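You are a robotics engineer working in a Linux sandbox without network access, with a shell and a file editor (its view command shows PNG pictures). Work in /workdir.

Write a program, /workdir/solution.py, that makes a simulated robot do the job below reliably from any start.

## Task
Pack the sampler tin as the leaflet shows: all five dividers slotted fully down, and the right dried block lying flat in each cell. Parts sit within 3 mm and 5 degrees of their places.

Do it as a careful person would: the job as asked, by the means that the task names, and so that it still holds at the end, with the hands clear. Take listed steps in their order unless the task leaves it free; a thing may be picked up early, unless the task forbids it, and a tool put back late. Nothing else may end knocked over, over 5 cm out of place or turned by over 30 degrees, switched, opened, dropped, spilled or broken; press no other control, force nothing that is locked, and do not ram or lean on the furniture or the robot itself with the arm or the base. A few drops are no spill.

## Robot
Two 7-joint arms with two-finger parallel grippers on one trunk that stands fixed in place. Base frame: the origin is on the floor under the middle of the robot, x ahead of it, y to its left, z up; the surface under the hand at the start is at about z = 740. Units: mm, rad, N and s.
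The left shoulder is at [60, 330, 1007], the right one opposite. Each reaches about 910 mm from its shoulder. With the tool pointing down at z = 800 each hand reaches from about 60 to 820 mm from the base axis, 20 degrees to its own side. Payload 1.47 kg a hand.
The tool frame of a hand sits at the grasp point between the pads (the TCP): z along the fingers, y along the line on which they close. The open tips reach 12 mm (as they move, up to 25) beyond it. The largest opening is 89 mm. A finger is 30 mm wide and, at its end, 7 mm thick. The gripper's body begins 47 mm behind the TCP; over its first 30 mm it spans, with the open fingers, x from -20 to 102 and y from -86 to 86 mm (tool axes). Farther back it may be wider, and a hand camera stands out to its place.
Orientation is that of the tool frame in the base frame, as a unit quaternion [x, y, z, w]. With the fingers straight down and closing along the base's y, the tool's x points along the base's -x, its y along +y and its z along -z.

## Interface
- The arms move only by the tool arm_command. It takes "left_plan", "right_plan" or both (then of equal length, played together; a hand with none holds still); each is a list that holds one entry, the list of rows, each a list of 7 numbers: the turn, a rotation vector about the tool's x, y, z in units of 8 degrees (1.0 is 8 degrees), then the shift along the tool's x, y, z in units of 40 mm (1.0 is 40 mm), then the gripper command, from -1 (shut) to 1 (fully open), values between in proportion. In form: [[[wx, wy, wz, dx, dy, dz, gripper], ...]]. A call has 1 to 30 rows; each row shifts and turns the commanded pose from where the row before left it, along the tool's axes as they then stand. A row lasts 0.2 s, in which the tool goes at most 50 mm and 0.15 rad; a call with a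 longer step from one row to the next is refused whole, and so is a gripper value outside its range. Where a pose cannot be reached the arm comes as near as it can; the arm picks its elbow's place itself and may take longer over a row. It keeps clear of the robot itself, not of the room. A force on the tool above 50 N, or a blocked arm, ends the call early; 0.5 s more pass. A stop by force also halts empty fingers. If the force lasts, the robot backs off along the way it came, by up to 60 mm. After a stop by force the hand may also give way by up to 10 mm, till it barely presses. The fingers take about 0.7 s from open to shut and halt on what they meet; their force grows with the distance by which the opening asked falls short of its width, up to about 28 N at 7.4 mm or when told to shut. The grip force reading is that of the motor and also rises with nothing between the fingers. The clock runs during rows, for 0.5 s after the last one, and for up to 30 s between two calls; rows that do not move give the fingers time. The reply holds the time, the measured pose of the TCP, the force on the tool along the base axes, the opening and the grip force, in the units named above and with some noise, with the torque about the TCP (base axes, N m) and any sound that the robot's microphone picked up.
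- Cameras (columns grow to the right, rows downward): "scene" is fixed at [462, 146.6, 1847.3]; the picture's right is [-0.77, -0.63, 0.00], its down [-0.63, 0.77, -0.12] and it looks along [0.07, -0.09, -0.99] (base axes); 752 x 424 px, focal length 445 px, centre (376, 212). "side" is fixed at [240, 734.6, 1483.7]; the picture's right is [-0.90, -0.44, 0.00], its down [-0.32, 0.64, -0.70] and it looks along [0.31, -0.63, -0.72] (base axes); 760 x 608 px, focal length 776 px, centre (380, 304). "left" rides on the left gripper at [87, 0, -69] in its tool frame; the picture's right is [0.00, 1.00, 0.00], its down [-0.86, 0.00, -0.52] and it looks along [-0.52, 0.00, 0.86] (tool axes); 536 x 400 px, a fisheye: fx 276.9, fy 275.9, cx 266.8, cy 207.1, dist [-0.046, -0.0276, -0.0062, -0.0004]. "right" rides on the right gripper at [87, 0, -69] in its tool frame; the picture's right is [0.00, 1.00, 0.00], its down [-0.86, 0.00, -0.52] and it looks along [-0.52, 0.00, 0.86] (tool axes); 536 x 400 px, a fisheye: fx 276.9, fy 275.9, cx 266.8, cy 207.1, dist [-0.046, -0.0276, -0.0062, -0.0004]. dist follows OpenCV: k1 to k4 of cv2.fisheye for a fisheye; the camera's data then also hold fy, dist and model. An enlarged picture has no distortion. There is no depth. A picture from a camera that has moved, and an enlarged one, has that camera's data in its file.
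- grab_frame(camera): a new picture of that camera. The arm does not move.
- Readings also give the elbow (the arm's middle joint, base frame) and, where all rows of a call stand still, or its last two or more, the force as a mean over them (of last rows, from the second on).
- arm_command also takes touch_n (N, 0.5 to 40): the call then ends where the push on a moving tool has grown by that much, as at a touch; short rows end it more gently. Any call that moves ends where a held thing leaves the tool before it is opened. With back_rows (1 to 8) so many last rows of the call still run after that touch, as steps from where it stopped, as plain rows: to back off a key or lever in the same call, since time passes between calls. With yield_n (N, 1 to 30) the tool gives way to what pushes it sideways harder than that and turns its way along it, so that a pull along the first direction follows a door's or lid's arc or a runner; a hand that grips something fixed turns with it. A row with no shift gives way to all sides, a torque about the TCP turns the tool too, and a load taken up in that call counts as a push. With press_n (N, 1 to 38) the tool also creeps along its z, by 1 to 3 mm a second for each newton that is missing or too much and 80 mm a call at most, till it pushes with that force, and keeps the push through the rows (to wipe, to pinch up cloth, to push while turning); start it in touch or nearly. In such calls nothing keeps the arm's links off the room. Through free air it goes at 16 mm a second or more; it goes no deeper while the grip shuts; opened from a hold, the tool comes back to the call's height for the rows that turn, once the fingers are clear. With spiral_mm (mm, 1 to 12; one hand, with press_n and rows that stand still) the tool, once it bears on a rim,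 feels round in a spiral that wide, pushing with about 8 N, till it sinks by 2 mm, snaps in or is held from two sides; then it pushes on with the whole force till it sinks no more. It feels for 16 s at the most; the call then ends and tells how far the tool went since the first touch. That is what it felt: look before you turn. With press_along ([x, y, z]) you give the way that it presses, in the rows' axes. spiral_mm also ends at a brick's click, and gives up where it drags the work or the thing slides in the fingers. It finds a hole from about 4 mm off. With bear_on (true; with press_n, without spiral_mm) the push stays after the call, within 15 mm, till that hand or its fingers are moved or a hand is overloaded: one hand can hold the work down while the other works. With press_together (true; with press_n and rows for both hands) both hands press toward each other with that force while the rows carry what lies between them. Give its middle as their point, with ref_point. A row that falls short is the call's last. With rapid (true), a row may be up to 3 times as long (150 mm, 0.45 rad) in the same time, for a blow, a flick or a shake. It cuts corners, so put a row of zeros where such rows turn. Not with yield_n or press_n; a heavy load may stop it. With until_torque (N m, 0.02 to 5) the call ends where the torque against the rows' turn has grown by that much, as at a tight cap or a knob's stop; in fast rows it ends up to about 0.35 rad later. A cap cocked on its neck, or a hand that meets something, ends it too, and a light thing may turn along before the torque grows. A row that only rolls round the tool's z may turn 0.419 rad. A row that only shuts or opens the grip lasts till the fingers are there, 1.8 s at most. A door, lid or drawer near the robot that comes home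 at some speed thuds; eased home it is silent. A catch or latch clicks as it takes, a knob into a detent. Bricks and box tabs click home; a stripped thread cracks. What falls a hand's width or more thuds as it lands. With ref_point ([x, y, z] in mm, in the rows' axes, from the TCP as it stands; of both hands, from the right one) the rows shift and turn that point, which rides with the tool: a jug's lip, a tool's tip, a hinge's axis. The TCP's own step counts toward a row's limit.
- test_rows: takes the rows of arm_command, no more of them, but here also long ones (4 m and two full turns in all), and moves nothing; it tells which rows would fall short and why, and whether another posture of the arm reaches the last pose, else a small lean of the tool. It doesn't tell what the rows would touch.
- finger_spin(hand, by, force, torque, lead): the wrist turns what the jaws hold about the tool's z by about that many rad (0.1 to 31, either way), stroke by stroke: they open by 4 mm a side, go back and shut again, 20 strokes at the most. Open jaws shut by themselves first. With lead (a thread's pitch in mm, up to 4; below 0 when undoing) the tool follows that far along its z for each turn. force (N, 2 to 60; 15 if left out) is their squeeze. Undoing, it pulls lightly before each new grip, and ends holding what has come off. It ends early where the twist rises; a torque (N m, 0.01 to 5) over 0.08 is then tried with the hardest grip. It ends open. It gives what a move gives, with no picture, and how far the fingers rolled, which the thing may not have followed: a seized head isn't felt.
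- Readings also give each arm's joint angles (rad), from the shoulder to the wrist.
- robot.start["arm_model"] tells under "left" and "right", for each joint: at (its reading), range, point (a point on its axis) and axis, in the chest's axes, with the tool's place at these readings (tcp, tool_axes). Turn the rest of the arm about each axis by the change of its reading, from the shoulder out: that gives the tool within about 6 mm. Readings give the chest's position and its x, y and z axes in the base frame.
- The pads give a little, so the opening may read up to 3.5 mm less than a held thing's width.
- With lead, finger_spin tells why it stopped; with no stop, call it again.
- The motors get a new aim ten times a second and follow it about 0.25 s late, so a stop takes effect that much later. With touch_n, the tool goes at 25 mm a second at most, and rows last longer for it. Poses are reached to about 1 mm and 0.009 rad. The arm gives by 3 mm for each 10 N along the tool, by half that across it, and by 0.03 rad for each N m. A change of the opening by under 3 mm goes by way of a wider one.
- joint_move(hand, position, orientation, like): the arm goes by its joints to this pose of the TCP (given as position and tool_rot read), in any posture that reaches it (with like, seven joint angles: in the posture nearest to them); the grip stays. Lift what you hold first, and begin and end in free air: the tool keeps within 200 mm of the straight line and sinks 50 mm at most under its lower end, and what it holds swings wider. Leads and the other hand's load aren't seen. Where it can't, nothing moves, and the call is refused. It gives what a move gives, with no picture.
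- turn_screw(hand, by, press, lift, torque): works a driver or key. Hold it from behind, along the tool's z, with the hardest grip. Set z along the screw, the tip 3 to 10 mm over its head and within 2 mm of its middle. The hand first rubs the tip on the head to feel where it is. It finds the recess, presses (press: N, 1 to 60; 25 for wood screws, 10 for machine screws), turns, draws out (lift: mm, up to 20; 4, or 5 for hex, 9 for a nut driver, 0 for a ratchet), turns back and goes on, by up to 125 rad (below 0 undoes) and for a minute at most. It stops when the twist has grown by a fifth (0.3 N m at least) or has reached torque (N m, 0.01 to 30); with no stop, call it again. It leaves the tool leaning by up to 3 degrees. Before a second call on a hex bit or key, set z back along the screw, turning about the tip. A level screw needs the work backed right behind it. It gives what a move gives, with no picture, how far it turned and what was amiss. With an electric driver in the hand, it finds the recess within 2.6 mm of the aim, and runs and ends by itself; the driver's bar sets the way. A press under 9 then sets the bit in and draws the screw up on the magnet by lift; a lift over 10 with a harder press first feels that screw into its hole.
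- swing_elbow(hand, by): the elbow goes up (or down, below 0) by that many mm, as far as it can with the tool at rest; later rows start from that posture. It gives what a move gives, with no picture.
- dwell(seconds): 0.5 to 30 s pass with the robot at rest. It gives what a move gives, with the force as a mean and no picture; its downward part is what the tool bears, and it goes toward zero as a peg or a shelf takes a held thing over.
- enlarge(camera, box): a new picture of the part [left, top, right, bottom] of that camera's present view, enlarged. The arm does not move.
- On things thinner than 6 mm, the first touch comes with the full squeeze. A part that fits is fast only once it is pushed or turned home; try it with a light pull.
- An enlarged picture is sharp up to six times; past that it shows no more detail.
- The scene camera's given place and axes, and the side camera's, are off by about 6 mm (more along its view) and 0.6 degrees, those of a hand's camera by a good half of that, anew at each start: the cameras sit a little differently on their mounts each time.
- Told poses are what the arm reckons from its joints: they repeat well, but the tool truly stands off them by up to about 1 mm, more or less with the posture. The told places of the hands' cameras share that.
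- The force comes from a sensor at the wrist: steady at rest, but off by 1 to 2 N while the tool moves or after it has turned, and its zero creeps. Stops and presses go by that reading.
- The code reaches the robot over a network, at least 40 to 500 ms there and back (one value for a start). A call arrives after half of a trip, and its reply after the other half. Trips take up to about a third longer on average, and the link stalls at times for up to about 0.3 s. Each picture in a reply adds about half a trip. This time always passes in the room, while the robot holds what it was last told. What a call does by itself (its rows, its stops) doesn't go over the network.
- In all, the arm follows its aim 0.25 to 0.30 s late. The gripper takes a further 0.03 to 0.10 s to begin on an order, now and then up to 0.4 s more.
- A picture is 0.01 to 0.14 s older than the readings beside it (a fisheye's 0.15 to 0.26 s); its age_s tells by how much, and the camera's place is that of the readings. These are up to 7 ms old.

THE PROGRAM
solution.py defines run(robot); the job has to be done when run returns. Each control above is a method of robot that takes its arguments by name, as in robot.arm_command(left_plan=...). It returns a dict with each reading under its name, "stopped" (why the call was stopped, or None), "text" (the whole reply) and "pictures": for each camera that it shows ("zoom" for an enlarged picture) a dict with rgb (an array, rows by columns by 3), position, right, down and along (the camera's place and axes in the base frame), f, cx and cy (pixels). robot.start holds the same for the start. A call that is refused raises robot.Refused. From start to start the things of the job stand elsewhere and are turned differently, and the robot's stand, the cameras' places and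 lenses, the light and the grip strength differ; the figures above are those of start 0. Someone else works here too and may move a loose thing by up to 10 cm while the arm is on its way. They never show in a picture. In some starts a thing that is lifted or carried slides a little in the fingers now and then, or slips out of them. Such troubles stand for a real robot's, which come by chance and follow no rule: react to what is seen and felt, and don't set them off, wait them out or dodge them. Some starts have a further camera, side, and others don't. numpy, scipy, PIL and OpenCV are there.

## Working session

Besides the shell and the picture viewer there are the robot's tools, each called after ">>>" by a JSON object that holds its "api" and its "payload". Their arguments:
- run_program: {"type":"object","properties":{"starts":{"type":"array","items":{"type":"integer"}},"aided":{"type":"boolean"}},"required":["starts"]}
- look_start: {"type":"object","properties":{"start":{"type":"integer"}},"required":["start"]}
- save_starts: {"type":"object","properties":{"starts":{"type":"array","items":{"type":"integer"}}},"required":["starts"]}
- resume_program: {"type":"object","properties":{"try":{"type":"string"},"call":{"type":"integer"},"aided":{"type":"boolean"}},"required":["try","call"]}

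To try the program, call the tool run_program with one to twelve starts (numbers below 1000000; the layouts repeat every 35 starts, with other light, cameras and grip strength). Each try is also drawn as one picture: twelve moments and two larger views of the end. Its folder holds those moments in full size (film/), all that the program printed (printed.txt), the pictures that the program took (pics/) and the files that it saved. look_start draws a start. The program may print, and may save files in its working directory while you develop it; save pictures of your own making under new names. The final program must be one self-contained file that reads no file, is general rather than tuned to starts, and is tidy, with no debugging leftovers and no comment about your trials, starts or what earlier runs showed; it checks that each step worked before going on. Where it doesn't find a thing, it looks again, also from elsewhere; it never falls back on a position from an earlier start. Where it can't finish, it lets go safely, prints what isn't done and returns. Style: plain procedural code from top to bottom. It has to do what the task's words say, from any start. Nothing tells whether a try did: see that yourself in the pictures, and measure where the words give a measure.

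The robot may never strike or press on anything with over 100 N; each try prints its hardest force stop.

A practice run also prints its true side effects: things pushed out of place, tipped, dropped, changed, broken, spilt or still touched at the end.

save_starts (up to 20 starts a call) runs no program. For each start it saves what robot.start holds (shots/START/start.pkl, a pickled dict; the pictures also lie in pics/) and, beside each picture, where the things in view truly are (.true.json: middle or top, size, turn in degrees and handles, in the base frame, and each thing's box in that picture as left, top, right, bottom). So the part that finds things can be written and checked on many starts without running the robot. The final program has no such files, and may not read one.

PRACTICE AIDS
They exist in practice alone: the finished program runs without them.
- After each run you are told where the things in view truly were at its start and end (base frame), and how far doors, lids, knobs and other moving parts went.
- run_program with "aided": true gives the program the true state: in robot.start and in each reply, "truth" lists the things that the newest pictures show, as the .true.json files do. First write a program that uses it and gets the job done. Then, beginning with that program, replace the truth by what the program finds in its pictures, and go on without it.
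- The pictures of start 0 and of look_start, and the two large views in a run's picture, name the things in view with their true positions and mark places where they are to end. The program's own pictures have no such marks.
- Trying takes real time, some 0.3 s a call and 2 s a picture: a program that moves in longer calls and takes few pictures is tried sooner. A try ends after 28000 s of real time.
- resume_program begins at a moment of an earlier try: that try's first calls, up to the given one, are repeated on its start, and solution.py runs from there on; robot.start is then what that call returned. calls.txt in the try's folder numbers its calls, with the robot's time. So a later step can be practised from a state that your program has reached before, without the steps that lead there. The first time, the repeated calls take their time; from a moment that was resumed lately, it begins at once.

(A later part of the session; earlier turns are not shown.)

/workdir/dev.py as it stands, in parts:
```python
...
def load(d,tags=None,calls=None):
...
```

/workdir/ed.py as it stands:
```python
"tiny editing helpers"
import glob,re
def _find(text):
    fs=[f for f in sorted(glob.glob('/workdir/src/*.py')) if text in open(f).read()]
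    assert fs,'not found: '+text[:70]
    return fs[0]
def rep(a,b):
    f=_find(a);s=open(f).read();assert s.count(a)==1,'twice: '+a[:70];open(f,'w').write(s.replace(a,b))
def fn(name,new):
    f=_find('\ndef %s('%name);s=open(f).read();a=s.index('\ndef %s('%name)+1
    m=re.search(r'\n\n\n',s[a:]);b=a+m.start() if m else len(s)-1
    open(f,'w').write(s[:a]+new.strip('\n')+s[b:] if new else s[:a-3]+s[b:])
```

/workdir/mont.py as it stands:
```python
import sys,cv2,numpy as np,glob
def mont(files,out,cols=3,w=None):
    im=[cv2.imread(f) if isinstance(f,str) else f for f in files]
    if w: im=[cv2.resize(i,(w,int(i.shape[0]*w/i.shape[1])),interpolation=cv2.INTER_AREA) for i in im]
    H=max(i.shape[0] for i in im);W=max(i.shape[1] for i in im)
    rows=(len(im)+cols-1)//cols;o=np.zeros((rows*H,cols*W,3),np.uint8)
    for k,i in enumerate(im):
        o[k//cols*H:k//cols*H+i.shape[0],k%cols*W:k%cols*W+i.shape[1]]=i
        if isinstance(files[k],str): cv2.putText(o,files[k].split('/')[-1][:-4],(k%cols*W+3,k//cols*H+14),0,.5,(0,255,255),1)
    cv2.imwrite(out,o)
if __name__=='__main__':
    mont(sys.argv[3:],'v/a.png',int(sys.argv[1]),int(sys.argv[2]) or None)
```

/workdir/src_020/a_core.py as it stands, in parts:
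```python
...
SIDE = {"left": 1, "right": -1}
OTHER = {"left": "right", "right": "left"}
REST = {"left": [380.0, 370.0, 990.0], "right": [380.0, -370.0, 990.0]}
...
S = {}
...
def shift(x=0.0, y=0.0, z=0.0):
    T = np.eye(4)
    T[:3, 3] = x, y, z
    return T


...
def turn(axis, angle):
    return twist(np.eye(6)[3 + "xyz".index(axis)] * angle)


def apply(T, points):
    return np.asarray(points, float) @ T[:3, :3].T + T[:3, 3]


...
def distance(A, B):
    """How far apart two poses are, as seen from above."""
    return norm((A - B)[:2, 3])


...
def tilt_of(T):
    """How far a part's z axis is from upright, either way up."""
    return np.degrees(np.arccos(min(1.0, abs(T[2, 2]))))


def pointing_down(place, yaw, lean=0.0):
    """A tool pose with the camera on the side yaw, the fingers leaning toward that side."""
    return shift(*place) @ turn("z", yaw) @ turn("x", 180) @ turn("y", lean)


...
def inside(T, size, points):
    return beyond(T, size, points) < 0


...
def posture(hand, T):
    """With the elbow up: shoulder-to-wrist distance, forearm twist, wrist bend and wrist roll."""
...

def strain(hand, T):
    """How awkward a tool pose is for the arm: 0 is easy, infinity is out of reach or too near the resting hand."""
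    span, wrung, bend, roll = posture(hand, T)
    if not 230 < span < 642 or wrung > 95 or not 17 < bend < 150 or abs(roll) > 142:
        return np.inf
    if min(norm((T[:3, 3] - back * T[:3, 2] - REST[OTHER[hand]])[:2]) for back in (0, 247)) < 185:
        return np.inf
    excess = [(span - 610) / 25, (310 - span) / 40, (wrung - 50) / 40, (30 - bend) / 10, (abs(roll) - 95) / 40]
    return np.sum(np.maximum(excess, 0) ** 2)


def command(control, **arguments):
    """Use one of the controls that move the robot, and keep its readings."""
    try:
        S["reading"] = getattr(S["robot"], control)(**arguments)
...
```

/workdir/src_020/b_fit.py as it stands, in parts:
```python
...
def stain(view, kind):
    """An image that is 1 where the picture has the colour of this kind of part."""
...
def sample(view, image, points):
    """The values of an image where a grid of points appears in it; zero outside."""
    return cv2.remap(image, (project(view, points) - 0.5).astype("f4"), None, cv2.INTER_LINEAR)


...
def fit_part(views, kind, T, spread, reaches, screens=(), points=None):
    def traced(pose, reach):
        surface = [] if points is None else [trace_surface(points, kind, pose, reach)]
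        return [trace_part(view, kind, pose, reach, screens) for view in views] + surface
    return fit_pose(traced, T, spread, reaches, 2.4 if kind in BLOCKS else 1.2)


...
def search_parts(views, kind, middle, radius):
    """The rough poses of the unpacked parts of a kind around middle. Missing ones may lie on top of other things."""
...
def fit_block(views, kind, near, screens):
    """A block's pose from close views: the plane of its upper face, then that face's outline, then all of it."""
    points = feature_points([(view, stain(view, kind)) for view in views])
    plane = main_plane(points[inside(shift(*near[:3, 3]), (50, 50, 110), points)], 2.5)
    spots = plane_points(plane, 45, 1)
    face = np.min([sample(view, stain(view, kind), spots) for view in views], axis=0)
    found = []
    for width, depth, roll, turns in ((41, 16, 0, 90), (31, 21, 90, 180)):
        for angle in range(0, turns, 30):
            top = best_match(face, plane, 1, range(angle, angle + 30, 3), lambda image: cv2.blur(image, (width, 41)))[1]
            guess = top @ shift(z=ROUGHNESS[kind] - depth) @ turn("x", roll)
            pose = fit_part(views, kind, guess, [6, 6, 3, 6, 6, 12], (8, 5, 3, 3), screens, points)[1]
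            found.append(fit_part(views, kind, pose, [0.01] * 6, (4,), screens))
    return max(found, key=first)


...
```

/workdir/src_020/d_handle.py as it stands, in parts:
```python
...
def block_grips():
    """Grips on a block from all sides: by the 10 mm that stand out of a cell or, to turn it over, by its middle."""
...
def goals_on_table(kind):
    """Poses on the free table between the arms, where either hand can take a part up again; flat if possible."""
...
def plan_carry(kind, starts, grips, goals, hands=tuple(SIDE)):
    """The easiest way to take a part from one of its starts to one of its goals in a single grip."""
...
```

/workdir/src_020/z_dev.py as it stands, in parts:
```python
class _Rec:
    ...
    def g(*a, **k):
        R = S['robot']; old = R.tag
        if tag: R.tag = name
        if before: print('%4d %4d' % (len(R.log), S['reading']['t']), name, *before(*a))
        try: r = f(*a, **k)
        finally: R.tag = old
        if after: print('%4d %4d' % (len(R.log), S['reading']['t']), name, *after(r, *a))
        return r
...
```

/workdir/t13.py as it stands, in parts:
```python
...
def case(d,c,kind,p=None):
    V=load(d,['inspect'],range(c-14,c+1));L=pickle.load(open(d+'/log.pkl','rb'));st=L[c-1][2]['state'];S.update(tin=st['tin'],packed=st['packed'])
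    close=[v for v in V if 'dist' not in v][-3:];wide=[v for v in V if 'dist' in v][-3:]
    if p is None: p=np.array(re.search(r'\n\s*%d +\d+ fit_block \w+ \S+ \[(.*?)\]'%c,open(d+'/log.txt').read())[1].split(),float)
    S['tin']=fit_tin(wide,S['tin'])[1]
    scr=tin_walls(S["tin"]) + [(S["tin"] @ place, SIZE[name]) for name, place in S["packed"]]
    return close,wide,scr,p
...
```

View /workdir/v/a.png

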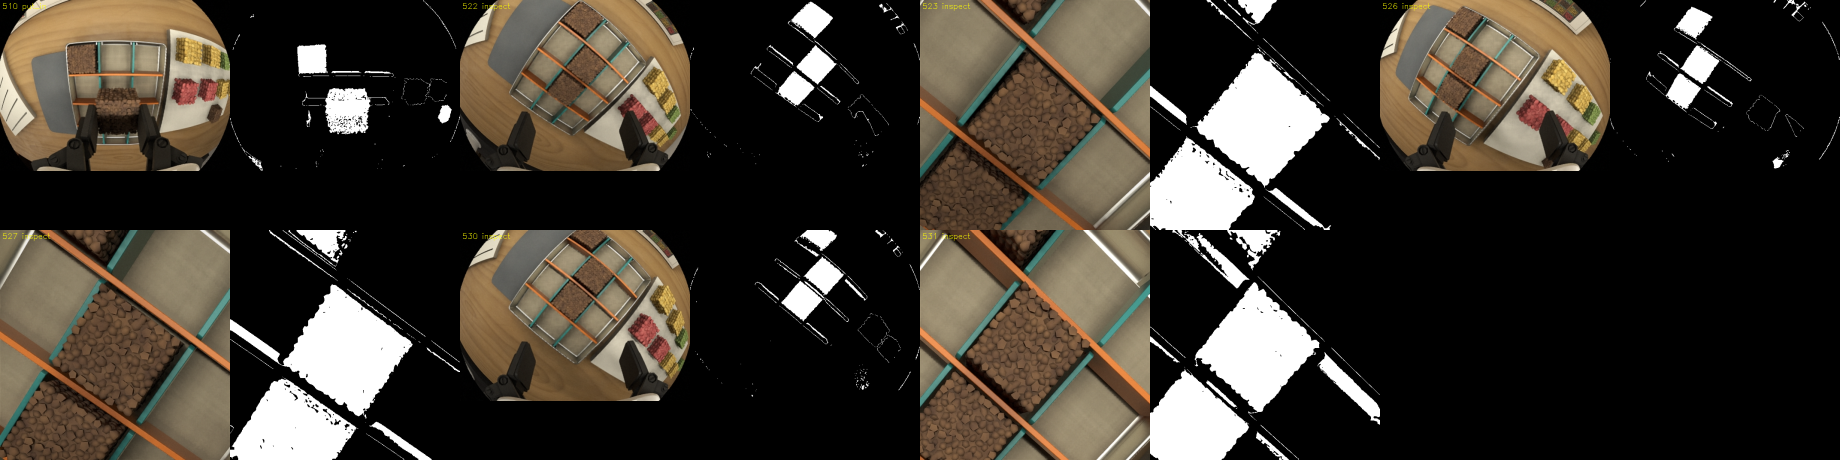

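```bash
cd /workdir && cat > e7.py <<'EOF'
from ed import *
fn('strain','''
def strain(hand, T):
    """How awkward a tool pose is: 0 is easy; infinity is out of reach, by the resting hand or leaning toward a wall."""
    span, wrung, bend, roll = posture(hand, T)
    tip, flange = apply(T, [(0, 0, 0), (0, 0, -247)])
    if not 230 < span < 642 or wrung > 95 or not 17 < bend < 150 or abs(roll) > 142:
        return np.inf
    if min(norm((point - REST[OTHER[hand]])[:2]) for point in (tip, flange)) < 185:
        return np.inf
    if abs(flange[1]) > max(abs(tip[1]) + 70, 380):
        return np.inf
    excess = [(span - 610) / 25, (310 - span) / 40, (wrung - 50) / 40, (30 - bend) / 10, (abs(roll) - 95) / 40]
    return np.sum(np.maximum(excess, 0) ** 2)
''')
rep('''    face = np.min([sample(view, stain(view, kind), spots) for view in views], axis=0)
    found = []
''','''    face = np.min([sample(view, stain(view, kind), spots) for view in views], axis=0) * inside(near, (64, 64, 200), spots)
    found = [(0, near)]
''')
rep('''            found.append(fit_part(views, kind, pose, [0.01] * 6, (4,), screens))
''','''            if distance(pose, near) < 20:
                found.append(fit_part(views, kind, pose, [0.01] * 6, (4,), screens))
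''')
EOF
python e7.py; cat > t18.py <<'EOF'
from dev import *
S.update(tin=shift(630,100,758),aim={h:pointing_down(REST[h],0) for h in SIDE})
G=[g for g in goals_on_table('beef') if g[0]==0]
for x,y in ((430,0),(390,70),(350,-70)):
  o=[]
  for yaw in range(0,180,30):
    P=shift(x,y,761)@turn('z',yaw)@turn('y',90);t=time.time();p=plan_carry('beef',[(0,P)],block_grips(),G)
    o.append('%d:%s %.1f %s>%s'%(yaw,p['hand'][0],p['cost'],(p['start']@p['grip'])[:2,2].round(1),(p['goal']@p['grip'])[:2,2].round(1)))
  print(x,y,*o,round(time.time()-t,1))
EOF
python t18.py; for d in runs/020_start{36,52,88} runs/016_*; do grep "fit_tin" $d/log.txt | awk '{print $5}' | sort -n | head -8 | tr '\n' ' '; echo; done
```

```text
430 0 0:l 7.5 [-0.6 -0. ]>[-0.6 -0.6] 30:l 7.5 [0.5 0.3]>[-0.6 -0.6] 60:l 7.5 [0.3 0.5]>[-0.6 -0.6] 90:l 7.5 [-0.   0.6]>[-0.6 -0.6] 120:l 7.5 [-0.3  0.5]>[-0.6 -0.6] 150:l 7.5 [-0.5  0.3]>[-0.6 -0.6] 0.6
390 70 0:l 7.7 [-0.6 -0. ]>[-0.6 -0.6] 30:l 7.5 [0.5 0.3]>[-0.6 -0.6] 60:l 7.5 [0.3 0.5]>[-0.6 -0.6] 90:l 7.5 [-0.   0.6]>[-0.6 -0.6] 120:l 7.5 [-0.3  0.5]>[-0.6 -0.6] 150:l 7.8 [-0.5  0.3]>[-0.6 -0.6] 0.4
350 -70 0:l 7.5 [-0.6 -0. ]>[-0.6 -0.6] 30:l 7.5 [-0.5 -0.3]>[-0.6 -0.6] 60:l 7.5 [0.3 0.5]>[-0.6 -0.6] 90:l 9.2 [ 0.  -0.6]>[-0.6 -0.6] 120:r 86.2 [ 0.4 -0.6]>[0.  0.7] 150:l 7.5 [-0.5  0.3]>[-0.6 -0.6] 0.5
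0.72 0.73 0.75 0.75 0.75 0.76 0.82 0.83 
0.62 0.72 0.77 0.78 0.82 0.83 0.83 0.84 
0.5 0.7 0.72 0.72 0.72 0.73 0.76 0.77 
0.48 0.59 0.63 0.68 0.69 0.71 0.71 0.71 
0.51 0.6 0.61 0.69 0.71 0.71 0.73 0.74 
0.69 0.73 0.74 0.77 0.78 0.8 0.81 0.81 
0.54 0.78 0.79 0.8 0.82 0.83 0.84 0.85 
```

```bash
cd /workdir && cat > t19.py <<'EOF'
from t13 import *
for d,c,kind in (('runs/020_start36',1144,'corn'),('runs/020_start36',1173,'corn'),('runs/020_start44',661,'pea'),('runs/020_start70',591,'pea')):
    close,wide,scr,p=case(d,c,kind);st=pickle.load(open(d+'/log.pkl','rb'))[c-1][2]['state'];S.update(loose=st['loose'],leaflet=st['leaflet'],aim={h:pointing_down(REST[h],0) for h in SIDE})
    near=min(search_parts(wide,kind,p[:2],150),key=lambda T:norm(T[:3,3]-p));s,P=fit_block(close,kind,near,scr)
    pickle.dump((P,kind,{k:S[k] for k in('loose','leaflet','aim','tin','packed')}),open('case_%d.pkl'%c,'wb'))
close,wide,scr,p=case('runs/020_start49',531,'beef');near=min(search_parts(wide,'beef',p[:2],150),key=lambda T:norm(T[:3,3]-p));s,P=fit_block(close,'beef',near,scr);print(s,P[:3,3],tilt_of(P))
EOF
python t19.py; cat > t18.py <<'EOF'
from dev import *
for f in sorted(glob.glob('case_*.pkl')):
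    P,kind,st=pickle.load(open(f,'rb'));S.update(st);print(f,P[:3,3],P[:3,2],[o[:3,3] for k,o in S['loose'] if distance(o,P)<90])
    for G in ([g for g in goals_on_table(kind) if g[0]==0],goals_on_table(kind)):
        p=plan_carry(kind,[(0,P)],block_grips(),G)
        if 'hand' in p: print('  %s %.1f %s>%s'%(p['hand'][0],p['cost'],(p['start']@p['grip'])[:2,2].round(1),(p['goal']@p['grip'])[:2,2].round(1)),p['goal'][:3,3])
EOF
python t18.py
```

```text
0.9908256880733946 [644.04 112.2  765.  ] 2.3631598831105625
case_1144.pkl [430.11  -1.   761.18] [1.   0.02 0.04] []
  r 107.8 [-0.7 -0. ]>[ 0.5 -0.5] [430.   0. 757.]
  l 20.4 [ 0. -0.]>[-0.  0.] [430.   0. 762.]
case_1173.pkl [430.47   1.64 761.22] [0.01 1.   0.01] []
  r 11.0 [-0.  -0.7]>[ 0.5 -0.5] [430.   0. 757.]
  r 11.0 [-0.  -0.7]>[ 0.5 -0.5] [430.   0. 757.]
case_591.pkl [ 693.09 -348.39  760.94] [ 0.04  1.   -0.01] []
  r 75.8 [-0.  -0.7]>[ 0.  -0.7] [430.   0. 757.]
  r 20.4 [ 0. -0.]>[-0. -0.] [430.   0. 762.]
case_661.pkl [ 712.1  -445.65  760.87] [-0.19 -0.98  0.02] [array([ 656., -382.,  771.])]
  r 130.9 [-0.1 -0.7]>[-0.5  0.5] [430.   0. 757.]
  r 20.4 [-0. -0.]>[ 0. -0.] [430.   0. 762.]
```

```bash
cd /workdir && ls && wc -l src/*.py && cat build.sh && cat src/a_core.py
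```

```text
__pycache__
an1.py
ba.pkl
ba.py
build.sh
calls.py
case_1144.pkl
case_1173.pkl
case_591.pkl
case_661.pkl
collect_old.py
cs.py
dev.py
e1.py
e2.py
e3.py
e4.py
e5.py
e6.py
e7.py
ed.py
lib0.py
lib1.py
mkres.py
mont.py
pics
runs
shots
show.py
sm.py
solution.py
src
src_011
src_015
src_020
st.py
start0
t1.py
t10.py
t11.py
t12.py
t13.py
t14.py
t15.py
t16.py
t17.py
t18.py
t19.py
t2.py
t3.py
t4.py
t5.py
t6.py
t7.py
t8.py
t9.py
tr.py
tru.py
v
x_flat.py
x_grip.py
x_res.py
x_sab.py
x_sabb.py
x_sabd.py
  401 src/a_core.py
  289 src/b_fit.py
  151 src/c_find.py
  293 src/d_handle.py
  116 src/e_main.py
   65 src/z_dev.py
 1315 total
#!/bin/bash
# build.sh [dev [extra.py]]
cd /workdir; cat src/[a-y]_*.py > solution.py
if [ -n "$1" ]; then cat $2 src/z_dev.py < /dev/null >> solution.py; fi
python -m py_compile solution.py && wc -l solution.py
"""Pack the sampler tin: two long dividers, three short ones, then twelve dried blocks.

Lengths are in mm and angles in degrees. A pose is a 4 x 4 matrix in the base frame.
"""
import functools
import itertools

import cv2
import numpy as np
from numpy.linalg import inv, norm
from scipy import ndimage
from scipy.optimize import least_squares
from scipy.spatial import KDTree
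from scipy.spatial.transform import Rotation

TABLE = 740.0
TRAVEL = TABLE + 125
SIDE = {"left": 1, "right": -1}
OTHER = {"left": "right", "right": "left"}
REST = {"left": [380.0, 370.0, 990.0], "right": [380.0, -370.0, 990.0]}
WIDE = 89.0
FIELD = 1.03

PATTERN = [["strawberry", "corn", "pea", "beef"],
           ["corn", "beef", "beef", "corn"],
           ["beef", "pea", "corn", "strawberry"]]
DIVIDERS = ["long divider", "short divider"]
BLOCKS = ["beef", "pea", "corn", "strawberry"]
SIZE = {"long divider": np.array([199.0, 3, 22]), "short divider": np.array([149.0, 3, 22]),
        **{kind: np.array([42.0, 42, 32]) for kind in BLOCKS}}
NOTCHES = {"long divider": [(-50, 0, 7), (0, 0, 7), (50, 0, 7)], "short divider": [(-25, 0, -7), (25, 0, -7)]}
ROUGHNESS = {"beef": 1.2, "pea": 2.5, "corn": 2.3, "strawberry": 3.0}

# Each colour is a line in the plane of log(red / green) and log(green / blue), with the table's wood at zero.
COLOURS = {"wood": [(-0.06, -0.13), (0.03, 0.07)], "grey": [(-0.26, -0.40), (-0.06, -0.10)],
           "beef": [(0.01, -0.18), (0.04, -0.08)], "pea": [(-0.36, 0.10), (-0.42, 0.40)],
           "corn": [(-0.14, 0.10), (0.05, 0.50)], "strawberry": [(0.25, -0.33), (0.60, -0.35)],
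           "long divider": [(-0.50, -0.32), (-0.90, -0.33)], "short divider": [(0.15, -0.03), (0.38, 0.30)]}

S = {}


class Trouble(Exception):
    """A step did not work."""


# ---------------------------------------------------------------- poses

def first(items):
    return items[0]


def shift(x=0.0, y=0.0, z=0.0):
    T = np.eye(4)
    T[:3, 3] = x, y, z
    return T


def twist(v):
    """The pose of a shift v[:3] and a rotation vector v[3:]."""
    T = shift(*v[:3])
    T[:3, :3] = cv2.Rodrigues(np.radians(np.array(v[3:], float)))[0]
    return T


def untwist(T):
    return np.r_[T[:3, 3], Rotation.from_matrix(T[:3, :3]).as_rotvec(degrees=True)]


def turn(axis, angle):
    return twist(np.eye(6)[3 + "xyz".index(axis)] * angle)


def apply(T, points):
    return np.asarray(points, float) @ T[:3, :3].T + T[:3, 3]


def unit(v):
    return v / np.maximum(norm(v, axis=-1, keepdims=True), 1e-9)


def heading(v):
    return np.degrees(np.arctan2(v[1], v[0]))


def angle_between(a, b):
    return np.degrees(np.arctan2(norm(np.cross(a, b)), np.dot(a, b)))


def distance(A, B):
    """How far apart two poses are, as seen from above."""
    return norm((A - B)[:2, 3])


def levelled(T):
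    return shift(*T[:3, 3]) @ turn("z", heading(T[:3, 0]))


def tilt_of(T):
    """How far a part's z axis is from upright, either way up."""
    return np.degrees(np.arccos(min(1.0, abs(T[2, 2]))))


def pointing_down(place, yaw, lean=0.0):
    """A tool pose with the camera on the side yaw, the fingers leaning toward that side."""
    return shift(*place) @ turn("z", yaw) @ turn("x", 180) @ turn("y", lean)


def corners(size):
    return np.array(list(itertools.product((-0.5, 0.5), repeat=3))) * size


def grid(*axes):
    return np.stack(np.meshgrid(*axes, indexing="ij"), -1).squeeze()


def beyond(T, size, points):
    """How far points lie outside a box; below zero inside it."""
    return np.max(abs(apply(inv(T), points)) - np.array(size) / 2, axis=-1)


def inside(T, size, points):
    return beyond(T, size, points) < 0


def entry(T, size, eye, ways):
    """After how many of their lengths the ways from eye enter a box; infinity for those that miss it."""
    start, way = apply(inv(T), eye), ways @ T[:3, :3] + 1e-12
    a, b = (-np.array(size) / 2 - start) / way, (np.array(size) / 2 - start) / way
    into = np.maximum(np.minimum(a, b).max(-1), 0)
    return np.where(into < np.maximum(a, b).min(-1), into, np.inf)


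def crosses(T, size, eye, ways):
    return entry(T, size, eye, ways) < 1


# ---------------------------------------------------------------- the arms

def tip_length(opening):
    """How far the fingertips reach beyond the TCP; they swing forward as they close."""
    return np.sqrt(55 ** 2 - (35.5 - (WIDE - opening) / 2) ** 2) - 30


def gripper_boxes(opening):
    """The fingers, their backs, their links and the body as (pose, size) in the tool frame."""
    y, z = opening / 2, tip_length(opening)
    parts = [((0, y + 3.5, z - 20), (31, 7, 40)), ((0, y + 10, z - 27), (18, 8, 30)),
             ((0, y + 14, z - 56), (34, 26, 36)), ((0, y / 2 + 38, z - 70), (30, 50, 40))]
    return [(shift(*np.multiply(place, (1, side, 1))), np.array(size)) for place, size in parts for side in (1, -1)] + [
        (shift(z=-105), np.array([76, 110, 90]))]


def shoulder(hand):
    return np.array([60.0, 330.0 * SIDE[hand], 1007.0])


def posture(hand, T):
    """With the elbow up: shoulder-to-wrist distance, forearm twist, wrist bend and wrist roll."""
    upper, fore, z = 297.7, 351.2, T[:3, 2]
    flange = T[:3, 3] - 247 * z - shoulder(hand)
    forearm = flange * [1, 1, 0]
    for _ in range(6):
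        out = unit(forearm - (forearm @ z) * z)
        wrist = flange - 76 * out
        span, level = norm(wrist), unit(wrist * [1, 1, 0])
        inner = np.arccos(np.clip((fore ** 2 + span ** 2 - upper ** 2) / (2 * fore * span), -1, 1))
        pitch = np.arcsin(wrist[2] / span) - inner - 0.2225
        forearm = level * np.cos(pitch) + [0, 0, np.sin(pitch)]
    under = level * np.sin(pitch) - [0, 0, np.cos(pitch)]
    roll = np.degrees(np.arctan2(out @ T[:3, 1], out @ T[:3, 0]))
    return span, angle_between(under, z - (z @ forearm) * forearm), angle_between(forearm, z), roll


def strain(hand, T):
    """How awkward a tool pose is: 0 is easy; infinity is out of reach, by the resting hand or leaning toward a wall."""
    span, wrung, bend, roll = posture(hand, T)
    tip, flange = apply(T, [(0, 0, 0), (0, 0, -247)])
    if not 230 < span < 642 or wrung > 95 or not 17 < bend < 150 or abs(roll) > 142:
        return np.inf
    if min(norm((point - REST[OTHER[hand]])[:2]) for point in (tip, flange)) < 185:
        return np.inf
    if abs(flange[1]) > max(abs(tip[1]) + 70, 380):
        return np.inf
    excess = [(span - 610) / 25, (310 - span) / 40, (wrung - 50) / 40, (30 - bend) / 10, (abs(roll) - 95) / 40]
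    return np.sum(np.maximum(excess, 0) ** 2)


def command(control, **arguments):
    """Use one of the controls that move the robot, and keep its readings."""
    try:
        S["reading"] = getattr(S["robot"], control)(**arguments)
    except S["robot"].Refused as refusal:
        raise Trouble(f"{control} was refused: {refusal}") from refusal


def tool(hand):
    T = shift(*S["reading"][hand + "_position"])
    T[:3, :3] = Rotation.from_quat(S["reading"][hand + "_tool_rot"]).as_matrix()
    return T


def gap(hand):
    return S["reading"][hand + "_finger_gap"]


def lean_and_yaw(hand, T, roll):
    """Split an orientation into a lean and a yaw that counts the wrist's full turns."""
    z = T[:3, 2]
    lean = unit(np.cross([0, 0, -1.0], z)) * angle_between([0, 0, -1.0], z)
    yaw = heading(twist([0, 0, 0, *-lean])[:3, :3] @ T[:3, 0])
    near = heading(T[:3, 3] - 247 * z - shoulder(hand)) + roll
    return np.r_[T[:3, 3], lean, near + (yaw - near + 180) % 360 - 180]


def rows_through(hand, poses, step):
    """Rows that lead from the commanded pose through these poses, never past the wrist's stop."""
    last = S["aim"][hand]
    a = lean_and_yaw(hand, last, SIDE[hand] * np.degrees(S["reading"][hand + "_joint angles"][6]))
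    rows = []
    for T in poses:
        b = lean_and_yaw(hand, T, posture(hand, T)[3])
        count = int(np.ceil(max(norm((b - a)[:3]) / step, (norm((b - a)[3:6]) + abs(b - a)[6]) / 8.3, 1e-3)))
        for v in np.linspace(a, b, count + 1)[1:]:
            here = twist(v[:6]) @ pointing_down([0, 0, 0], v[6])
            change = untwist(inv(last) @ here)
            rows.append([*change[3:] / 8, *change[:3] / 40, S["opening"][hand] / (WIDE / 2) - 1])
            last = here
        a = b
    return np.array(rows).tolist()


def move(hand, *poses, opening=None, step=45.0, **options):
    """Go through the poses. Returns why the arm stopped early, or None."""
    if opening is not None:
        S["opening"][hand] = float(np.clip(opening, 0, WIDE))
    poses = poses or [S["aim"][hand]]
    rows = rows_through(hand, poses, step)
    for at in range(0, len(rows), 30):
        command("arm_command", **{hand + "_plan": [rows[at:at + 30]]}, **options)
        why = S["reading"]["stopped"] or next((key for key in S["reading"] if "out of reach" in key), None)
        if why:
            S["aim"][hand] = tool(hand)
            return why
    S["aim"][hand] = poses[-1]
    return None


def go(hand, *poses, **options):
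    """A move that has to get there."""
    why = move(hand, *poses, **options)
    if why:
        raise Trouble(why)


def settle():
    """Let the arms come to rest, since they follow late and a picture is older than its readings."""
    if S["settled"] is not S["reading"]:
        command("dwell", seconds=0.6)
        S["settled"] = S["reading"]


def go_exactly(hand, *poses, **options):
    """A move that makes up for what the arm is off at its end."""
    go(hand, *poses, **options)
    for _ in range(3):
        settle()
        error = untwist(inv(poses[-1]) @ tool(hand))
        if norm(error[:3]) < 0.9 and norm(error[3:]) < 0.5:
            return
        S["aim"][hand] = poses[-1] @ twist(0.8 * error)
        go(hand, poses[-1])


def raised(T, height):
    return shift(z=height) @ T


def aloft(T):
    """The pose above T at which the hand and its load clear everything on the table."""
    return raised(T, max(0, TRAVEL - T[2, 3]))


def parked(hand):
    return norm(S["aim"][hand][:3, 3] - REST[hand]) < 20


def halfway(hand, T):
    """An easy pose between the rest pose and T."""
    return shift(*shoulder(hand)) @ turn("z", heading(T[:3, 3] - shoulder(hand))) @ pointing_down([520, 0, -70], 0)


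def park(hand):
    """Go to the rest pose, the last part by the joints, which keeps the elbow from swinging out sideways."""
    if parked(hand):
        return
    rest = pointing_down(REST[hand], 0)
    if S["aim"][hand][2, 3] < TRAVEL + 60:
        move(hand, aloft(S["aim"][hand]), halfway(hand, S["aim"][hand]))
    try:
        command("joint_move", hand=hand, position=REST[hand], like=[0, -0.4, 0, 2.4, 0, 1.2, 0],
                orientation=Rotation.from_matrix(rest[:3, :3]).as_quat().tolist())
        S["aim"][hand] = tool(hand)
    except Trouble as trouble:
        print(f"going another way: {trouble}")
    if not parked(hand):
        go(hand, rest)


def make_way(hand, T):
    """Get the other hand out of the way, and this one ready to go to T without its elbow standing out."""
    park(OTHER[hand])
    if parked(hand):
        go(hand, halfway(hand, T))
    elif SIDE[hand] * S["reading"][hand + "_elbow"][1] > 400:
        command("swing_elbow", hand=hand, by=40)


# ---------------------------------------------------------------- the cameras

def seat(hand):
    """The told pose of a hand's camera in the tool frame."""
    return shift(86.65, 0, -68.65 - 0.25 * SIDE[hand]) @ turn("y", -31.15) @ turn("z", 90)


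def as_view(camera, picture, hide_load=True):
    """A picture with its camera's pose, and a mask of the pixels that show the room."""
    T = shift(*picture["position"])
    T[:3, :3] = np.c_[picture["right"], picture["down"], picture["along"]]
    view = {**picture, "camera": camera, "pose": T @ S["mount"].get(camera, np.eye(4))}
    height, width = picture["rgb"].shape[:2]
    ways = rays(view, grid(np.arange(2, height, 4), np.arange(2, width, 4))[..., ::-1])
    clear = ways @ T[:3, 2] > np.cos(FIELD)
    if camera in SIDE:
        load = [(S["held"][camera][1], SIZE[S["held"][camera][0]] + 4)] if camera in S["held"] and hide_load else []
        for pose, size in gripper_boxes(gap(camera)) + load:
            clear &= ~crosses(tool(camera) @ pose, size + 2, view["pose"][:3, 3], 500 * ways)
    view["clear"] = cv2.resize(clear.astype("u1"), (width, height), interpolation=cv2.INTER_NEAREST)
    return view


def project(view, points):
    """Pixel places of points."""
    x, y, z = np.moveaxis(apply(inv(view["pose"]), points), -1, 0)
    if "dist" in view:
        r = np.hypot(x, y) + 1e-9
        theta = np.minimum(np.arctan2(r, z), 1.25)
        scale = theta * np.polyval([*view["dist"][::-1], 1], theta ** 2) / r
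    else:
        scale = 1 / np.maximum(z, 1e-3)
    return np.stack([view["cx"] + view["f"] * x * scale, view["cy"] + view.get("fy", view["f"]) * y * scale], -1)


def rays(view, pixels):
    """Unit directions of pixels in the base frame."""
    flat = (np.asarray(pixels, float) - [view["cx"], view["cy"]]) / [view["f"], view.get("fy", view["f"])]
    if "dist" in view:
        theta = np.linspace(0, 1.25, 500)
        r = norm(flat, axis=-1, keepdims=True) + 1e-9
        flat *= np.tan(np.interp(r, theta * np.polyval([*view["dist"][::-1], 1], theta ** 2), theta)) / r
    return unit(np.concatenate([flat, np.ones_like(flat[..., :1])], -1)) @ view["pose"][:3, :3].T


def look(hand, hide_load=True):
    settle()
    return as_view(hand, S["robot"].grab_frame(camera=hand)["pictures"][hand], hide_load)


def zoom(hand, middle, width):
    """An enlarged picture from the hand's camera that is so wide at this point."""
    settle()
    lens = {**S["lens"][hand], "pose": tool(hand) @ seat(hand) @ S["mount"][hand]}
    pixels = project(lens, middle + corners([width, width, 0]) @ lens["pose"][:3, :3].T)
    size = np.array(lens["rgb"].shape[1::-1])
    low = np.clip(pixels.min(0), 0, size - 30)
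    high = np.clip(pixels.max(0), low + 30, size)
    return as_view(hand, S["robot"].enlarge(camera=hand, box=np.r_[low, high].tolist())["pictures"]["zoom"])


def vantage(hand, eye, target):
    """A tool pose, in the plane of the arm, that has the camera at or near eye and the target well in its picture."""
    yaw = heading(eye - shoulder(hand))
    ways = apply(turn("z", yaw), [(-1, 0, 0.15), (0.7, 0, 0.7), (1, 0, 0)])
    poses = [pointing_down(eye, yaw, lean) @ shift(*-seat(hand)[:3, 3]) for lean in range(-12, 61, 4)]
    for length, way in itertools.product(range(0, 400, 10), ways):
        found = [(np.inf, None)]
        for T in shift(*length * way) @ poses:
            aside, down, _ = np.degrees(np.arcsin(unit(apply(inv(T @ seat(hand)), target))))
            if abs(aside) < 35 and -27 < down < 22 and T[2, 3] > TRAVEL - 20:
                found.append((strain(hand, T) + ((down + 11) / 20) ** 2, T))
        cost, T = min(found, key=first)
        if cost < 3.5:
            return T
    raise Trouble("a place cannot be viewed")


def take_post(hand, eye, target):
    """Bring a hand's camera to eye, with the other hand out of the way."""
    T = vantage(hand, eye, target)
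    make_way(hand, T)
    go(hand, T, opening=None if hand in S["held"] else WIDE)
```

```bash
cd /workdir && cat src/d_handle.py
```

```text
# ---------------------------------------------------------------- choosing grips

def grip_at(frame, height, lean, width):
    """The tool pose whose fingertips, this far apart, are at a height above the origin of frame."""
    return frame @ pointing_down([0, 0, height], 0, lean) @ shift(z=-tip_length(width))


def block_grips():
    """Grips on a block from all sides: by the 10 mm that stand out of a cell or, to turn it over, by its middle."""
    grips = []
    for rotation, lean in itertools.product(Rotation.create_group("O").as_rotvec(degrees=True), range(-45, 46, 5)):
        frame = twist([0, 0, 0, *rotation])
        _, width, height = SIZE["beef"] @ abs(frame[:3, :3])
        for cost, level in ((0, height / 2 - 10 + 8 * abs(np.sin(np.radians(lean)))), (2, 2)):
            grips.append(((lean / 15) ** 2 + cost, grip_at(frame, level, lean, width)))
    return grips


def face_grips(offsets=range(-50, 51, 25)):
    """Grips on the two faces of a divider, from its top."""
    return [((lean / 12) ** 2 + (offset / 35) ** 2,
             grip_at(turn("z", yaw) @ shift(offset), 14 * abs(np.sin(np.radians(lean))), lean, 3))
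            for yaw, offset, lean in itertools.product((0, 180), offsets, range(-20, 21, 5))]


def edge_grips(kind, pose, offsets):
    """Grips on the two long edges of a divider that lies flat, where the fingers have room and have not failed yet."""
    room = room_around(kind, pose)
    grips = [grip_at(turn("x", -90 * np.sign(pose[2, 1])) @ shift(offset) @ turn("z", yaw), -1, 0, 22)
             for offset in offsets for yaw in (0, 180) for spot in [apply(pose, [offset, 0, 0])]
             if spot[2] > TABLE + 5 or room(spot) > 34]
    return [(0, grip) for grip in grips if not misses_near(pose @ grip, 10)]


def width_in(kind, grip):
    return round(SIZE[kind] @ abs(grip[:3, 1]))


def with_play(T, rolls):
    """A standing divider has a little play in its groove or slot, which helps at the end of the arm's reach."""
    return [((roll / 2.5) ** 2, T @ shift(z=-8) @ turn("x", roll) @ shift(z=8)) for roll in rolls]


def goals_in_tin(kind, place):
    """The poses, with their costs, at which a part may be let go. Beside others, a block glides down the last bit."""
    T = S["tin"] @ place
    if kind in DIVIDERS:
        return [goal for yaw in (0, 180) for goal in with_play(T @ turn("z", yaw), range(-4, 5, 2))]
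    return [(height / 8, raised(T, height) @ turn("z", yaw)) for yaw in range(0, 360, 90) for height in (2, 5, 12, 14, 16)]


def obstacles():
    parts = S["loose"] + [(kind, S["tin"] @ place) for kind, place in S["packed"]]
    return [(pose, SIZE[kind]) for kind, pose in parts] + tin_walls(S["tin"]) + S["leaflet"]


def goals_on_table(kind):
    """Poses on the free table between the arms, where either hand can take a part up again; flat if possible."""
    flat = [(0, turn("x", roll + 90 * (kind in DIVIDERS))) for roll in (0, 180)]
    on_edge = [(20, turn(axis, roll)) for axis in "xy" for roll in (90, -90) if kind in BLOCKS]
    goals, boxes, body = [], obstacles(), grid(*[np.linspace(-0.5, 0.5, count) for count in (9, 2, 2)]) * SIZE[kind]
    for (cost, lying), yaw in itertools.product(flat + on_edge, range(0, 360, 45)):
        poses = [shift(x, y, TABLE + 1 + SIZE[kind] @ abs(lying[2, :3]) / 2) @ turn("z", yaw) @ lying
                 for x in (430, 390, 350) for y in (0, -70, 70)]
        goals.append((cost, max(poses, key=lambda T: min([70] + [beyond(*box, apply(T, body)).min() for box in boxes]))))
    return goals


@functools.lru_cache
def gripper_points(opening):
    """Points all over the gripper, its camera and the box on its other side."""
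    boxes = gripper_boxes(opening) + [(shift(95, 0, -95), (50, 70, 80)), (shift(-70, 0, -185), (60, 60, 70))]
    return np.vstack([apply(pose, grid(*[np.linspace(-0.5, 0.5, count) for count in (7, 3, 4)]) * size).reshape(-1, 3)
                      for pose, size in boxes])


def easiest(hand, poses, grip, opening, boxes, spent=0, limit=np.inf):
    """Out of a part's (cost, pose) pairs, the one at which this grip comes easiest, with all costs added up."""
    best = (limit, None)
    for cost, pose in sorted(poses, key=first):
        T = pose @ grip
        if spent + cost >= best[0] or T[2, 2] > -0.48:
            continue
        cost += spent + strain(hand, T) + strain(hand, aloft(T)) / 4
        if cost < best[0]:
            points = apply(T, gripper_points(opening))
            room = min([points[:, 2].min() - TABLE + 2] + [beyond(*box, points).min() for box in boxes])
            cost += (1 / (1 + room) if room > 0.3 else 30 - 10 * room) + 4 * misses_near(T, 10)
            best = min(best, (cost, pose), key=first)
    return best


def plan_carry(kind, starts, grips, goals, hands=tuple(SIDE)):
    """The easiest way to take a part from one of its starts to one of its goals in a single grip."""
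    best, boxes = {"cost": np.inf}, obstacles()
    for (cost, grip), hand in itertools.product(sorted(grips, key=first), hands):
        width = width_in(kind, grip)
        cost, start = easiest(hand, starts, grip, width + 14, boxes, cost + 0.3 * parked(hand), best["cost"])
        cost, goal = easiest(hand, goals, grip, width + 6, boxes, cost, best["cost"])
        if cost < best["cost"]:
            best = {"cost": cost, "hand": hand, "grip": grip, "start": start, "goal": goal, "width": width}
    return best


# ---------------------------------------------------------------- handling the parts

def holding(hand):
    return gap(hand) > 1.2 and S["reading"][hand + "_finger_force"] > 1.2


def backed(T, length):
    """The pose from which the fingers slide onto a part: as nearly above T as their pads allow."""
    return shift(*length * unit([0, 0, 1] - T[2, 1] * T[:3, 1])) @ T


def close_on(kind, plan):
    """Shut the fingers lightly on a part: a block would crumble, and a divider held by its edges would roll."""
    hand, T = plan["hand"], plan["start"] @ plan["grip"]
    for opening in plan["width"] + 6, plan["width"] - 4:
        go(hand, opening=opening)
    settle()
    if not holding(hand) or abs(gap(hand) - plan["width"]) > 4:
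        S["misses"].append(T)
        raise Trouble(f"the {kind} was not gripped")
    off = untwist(inv(tool(hand)) @ T) * [1, 0, 1, 0, 1, 0]
    S["held"][hand] = kind, twist(off) @ inv(plan["grip"])


def pick_up(kind, pose, plan):
    """Take a part, after a last look at it. For a flat divider, the fingertips feel for what it lies on."""
    hand, T = plan["hand"], plan["start"] @ plan["grip"]
    near, flat = backed(T, 26), plan["width"] == 22
    make_way(hand, T)
    go_exactly(hand, aloft(near), near, opening=plan["width"] + 14)
    share, seen = fit_part([look(hand)], kind, pose, [2, 2, 2, 1, 1, 1], (5, 3))
    if share < 0.35 or distance(seen, pose) > 4:
        raise Trouble(f"the {kind} has moved")
    touched = move(hand, backed(T, 6 * flat), step=4, touch_n=5)
    if flat and not touched:
        touched = move(hand, backed(T, -4), step=1, touch_n=3)
    if touched and tool(hand)[2, 3] > T[2, 3] + 4:
        S["misses"].append(T)
        raise Trouble(f"the fingers met something beside the {kind}")
    if touched and not flat:
        go(hand, raised(S["aim"][hand], 1))
    close_on(kind, plan)
    S["source"] = S["aim"][hand]
    go(hand, raised(T, 20), step=8)
    go(hand, aloft(T), step=20)
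    if not holding(hand):
        raise Trouble(f"the {kind} slipped out")


def let_go(hand):
    """Open just enough and draw the fingers away."""
    S["held"].pop(hand, None)
    move(hand, opening=gap(hand) + (6.5 if gap(hand) > 15 else 12))
    settle()
    move(hand, backed(S["aim"][hand], 20), step=8)
    move(hand, aloft(S["aim"][hand]))


def set_down(hand, T):
    go(hand, aloft(S["aim"][hand]), aloft(T), raised(T, 25))
    move(hand, raised(T, -1), step=3, touch_n=5)
    let_go(hand)


def put_in(hand, place):
    """Lower the held part into its place in the tin, looking at the tin last thing before."""
    kind, load = S["held"][hand]
    for _ in range(4):
        tin = S["tin"]
        cost, goal = easiest(hand, goals_in_tin(kind, place), inv(load), 48 if kind in BLOCKS else 9, obstacles())
        if cost > 100:
            break
        go(hand, aloft(S["aim"][hand]), aloft(goal @ inv(load)))
        track_tin(hand, [look(hand)])
        if distance(tin, S["tin"]) > 10:
            continue
        T = S["tin"] @ inv(tin) @ goal @ inv(load)
        go_exactly(hand, aloft(T), raised(T, 30 if kind in DIVIDERS else 40), step=20)
        if not holding(hand):
            raise Trouble(f"the {kind} slipped out")
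        if kind in BLOCKS:
            move(hand, T, step=5, touch_n=4)
        elif move(hand, raised(T, -3), step=3, touch_n=8) and tool(hand)[2, 3] > T[2, 3] + 2 and holding(hand):
            move(hand, *[S["aim"][hand]] * 5, press_n=10, spiral_mm=3)
            S["aim"][hand] = tool(hand)
        if not holding(hand) or (tool(hand) @ load - S["tin"] @ place)[2, 3] < (18.5 if kind in BLOCKS else 7):
            return let_go(hand)
    raise Trouble(f"the {kind} does not go in")


def nudge(spot, force, motion):
    """Press the shut fingertips on a part at a spot, if possible lined up with it, and draw it along by a motion."""
    point, along, poses = spot[:3, 3], heading(spot[:3, 0]), []
    for hand, lean in itertools.product(SIDE, range(0, 41, 5)):
        for cost, yaw in (0, along), (0, along + 180), (2, heading(point - shoulder(hand))):
            T = pointing_down(point, yaw, lean) @ shift(13 * (lean > 0), 0, -tip_length(0))
            cost += sum(strain(hand, pose) for pose in (T, aloft(T), motion @ T)) + (lean / 10) ** 2 + parked(hand)
            poses.append((cost, hand, T))
    cost, hand, T = min(poses, key=first)
    if cost == np.inf:
        raise Trouble("a part is out of reach")
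    make_way(hand, T)
    go_exactly(hand, aloft(T), raised(T, 25), opening=0)
    if move(hand, raised(T, -6), step=1.1, touch_n=3) and tool(hand)[2, 3] < T[2, 3] + 6:
        T = S["aim"][hand]
        move(hand, *[T] * 6, motion @ T, step=0.7 + distance(T, motion @ T) / 60,
             press_n=force, press_along=(-T[2, :3]).tolist(), touch_n=force + 8)
        S["aim"][hand] = tool(hand)
    go(hand, aloft(S["aim"][hand]), step=20)


def shove(kind, pose):
    """Draw a part that cannot be gripped by its leading end along a free lane, to where it has more room."""
    room, boxes, ways = room_around(kind, pose), obstacles(), []
    body = grid(*[np.linspace(-0.5, 0.5, count) for count in (15, 3, 3)]).reshape(-1, 3) * SIZE[kind]
    for angle, length in itertools.product(range(5, 360, 10), range(30, 211, 30)):
        way = apply(turn("z", heading(pose[:3, 0]) + angle), [length, 0, 0])
        end = np.sign(way @ pose[:3, 0]) * max(SIZE[kind][0] / 2 - 25, 0)
        path = apply(pose, body) + np.linspace(0.2, 1, 9)[:, None, None] * way
        free = np.min([room(path)] + [beyond(*box, path) for box in boxes], axis=0)
        cost = np.average(150 * np.mean(free < 1.5, axis=0) + np.maximum(30 - free[-1], 0),
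                          weights=0.05 + (abs(body[:, 0] - end) < 26))
        goal = shift(*way) @ pose
        ways.append((cost + (length + way[0]) / 40 + 10 * sum(distance(goal, tried) < 35 for tried in S["shoves"]), goal, end))
    _, goal, end = min(ways, key=first)
    S["shoves"] += [pose, goal]
    S["misses"] = [miss for miss in S["misses"] if distance(miss, pose) > 100]
    nudge(raised(pose @ shift(end), min(SIZE[kind] / 2 / (abs(pose[2, :3]) + 1e-6))), 4, goal @ inv(pose))
    return goal


def stand_up(kind, pose, place):
    """One hand takes a fallen divider by its edges and offers it to the other, which takes it by its faces."""
    ways, grips = [], edge_grips(kind, pose, (-42, 42))
    for giver, yaw, roll in itertools.product(SIDE, (0, 180), (-45, 45)):
        offer = shift(450, 0, TRAVEL + 20) @ turn("z", yaw) @ turn("x", roll)
        if offer[1, 2] * SIDE[giver] < 0:
            give = plan_carry(kind, [(0, pose)], grips, [(0, offer)], [giver])
            take = plan_carry(kind, [(0, offer)], face_grips([0]), goals_in_tin(kind, place), [OTHER[giver]])
            ways.append((give["cost"] + take["cost"], give, take))
    cost, give, take = min(ways, key=first)
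    if cost > 30:
        return relay(kind, pose, edge_grips(kind, pose, range(-60, 61, 20)))
    pick_up(kind, pose, give)
    offered, taken = give["goal"] @ inv(S["held"][give["hand"]][1]), take["start"] @ take["grip"]
    go_exactly(give["hand"], offered)
    go_exactly(take["hand"], taken @ shift(z=-100), taken @ shift(z=-30), opening=30)
    go(take["hand"], taken, step=5, touch_n=6)
    close_on(kind, take)
    del S["held"][give["hand"]]
    go(give["hand"], opening=40)
    go(give["hand"], offered @ shift(z=-100), step=15)
    park(give["hand"])
    put_in(take["hand"], place)
    return S["tin"] @ place


def relay(kind, pose, grips):
    """Lay a part flat on the free table, for a better grip or for the other hand."""
    plan = plan_carry(kind, [(0, pose)], grips, goals_on_table(kind))
    if plan["cost"] > 70:
        return shove(kind, pose)
    pick_up(kind, pose, plan)
    set_down(plan["hand"], plan["goal"] @ plan["grip"])
    return plan["goal"]


def carry(kind, pose, place):
    """Bring a part into its place, or a step nearer to it. Returns where it should now be."""
    fallen = kind in DIVIDERS and tilt_of(pose) > 30
    if (fallen or kind in BLOCKS) and sum(distance(miss, pose) < SIZE[kind][0] / 2 for miss in S["misses"]) > 3:
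        return shove(kind, pose)
    if fallen:
        return stand_up(kind, pose, place)
    if kind in BLOCKS:
        pose = levelled(pose) if tilt_of(pose) < 4 else pose
        plan = plan_carry(kind, [(0, pose)], [grip for grip in block_grips() if grip[0] < 2], goals_in_tin(kind, place))
        if plan["cost"] > 25:
            return relay(kind, pose, block_grips())
    else:
        pose = levelled(pose) if tilt_of(pose) < 1.5 else pose
        plan = plan_carry(kind, with_play(pose, range(-9, 10, 3)), face_grips(), goals_in_tin(kind, place))
        if plan["cost"] > 120:
            raise Trouble(f"the {kind} cannot be gripped")
    pick_up(kind, pose, plan)
    put_in(plan["hand"], place)
    return S["tin"] @ place
```

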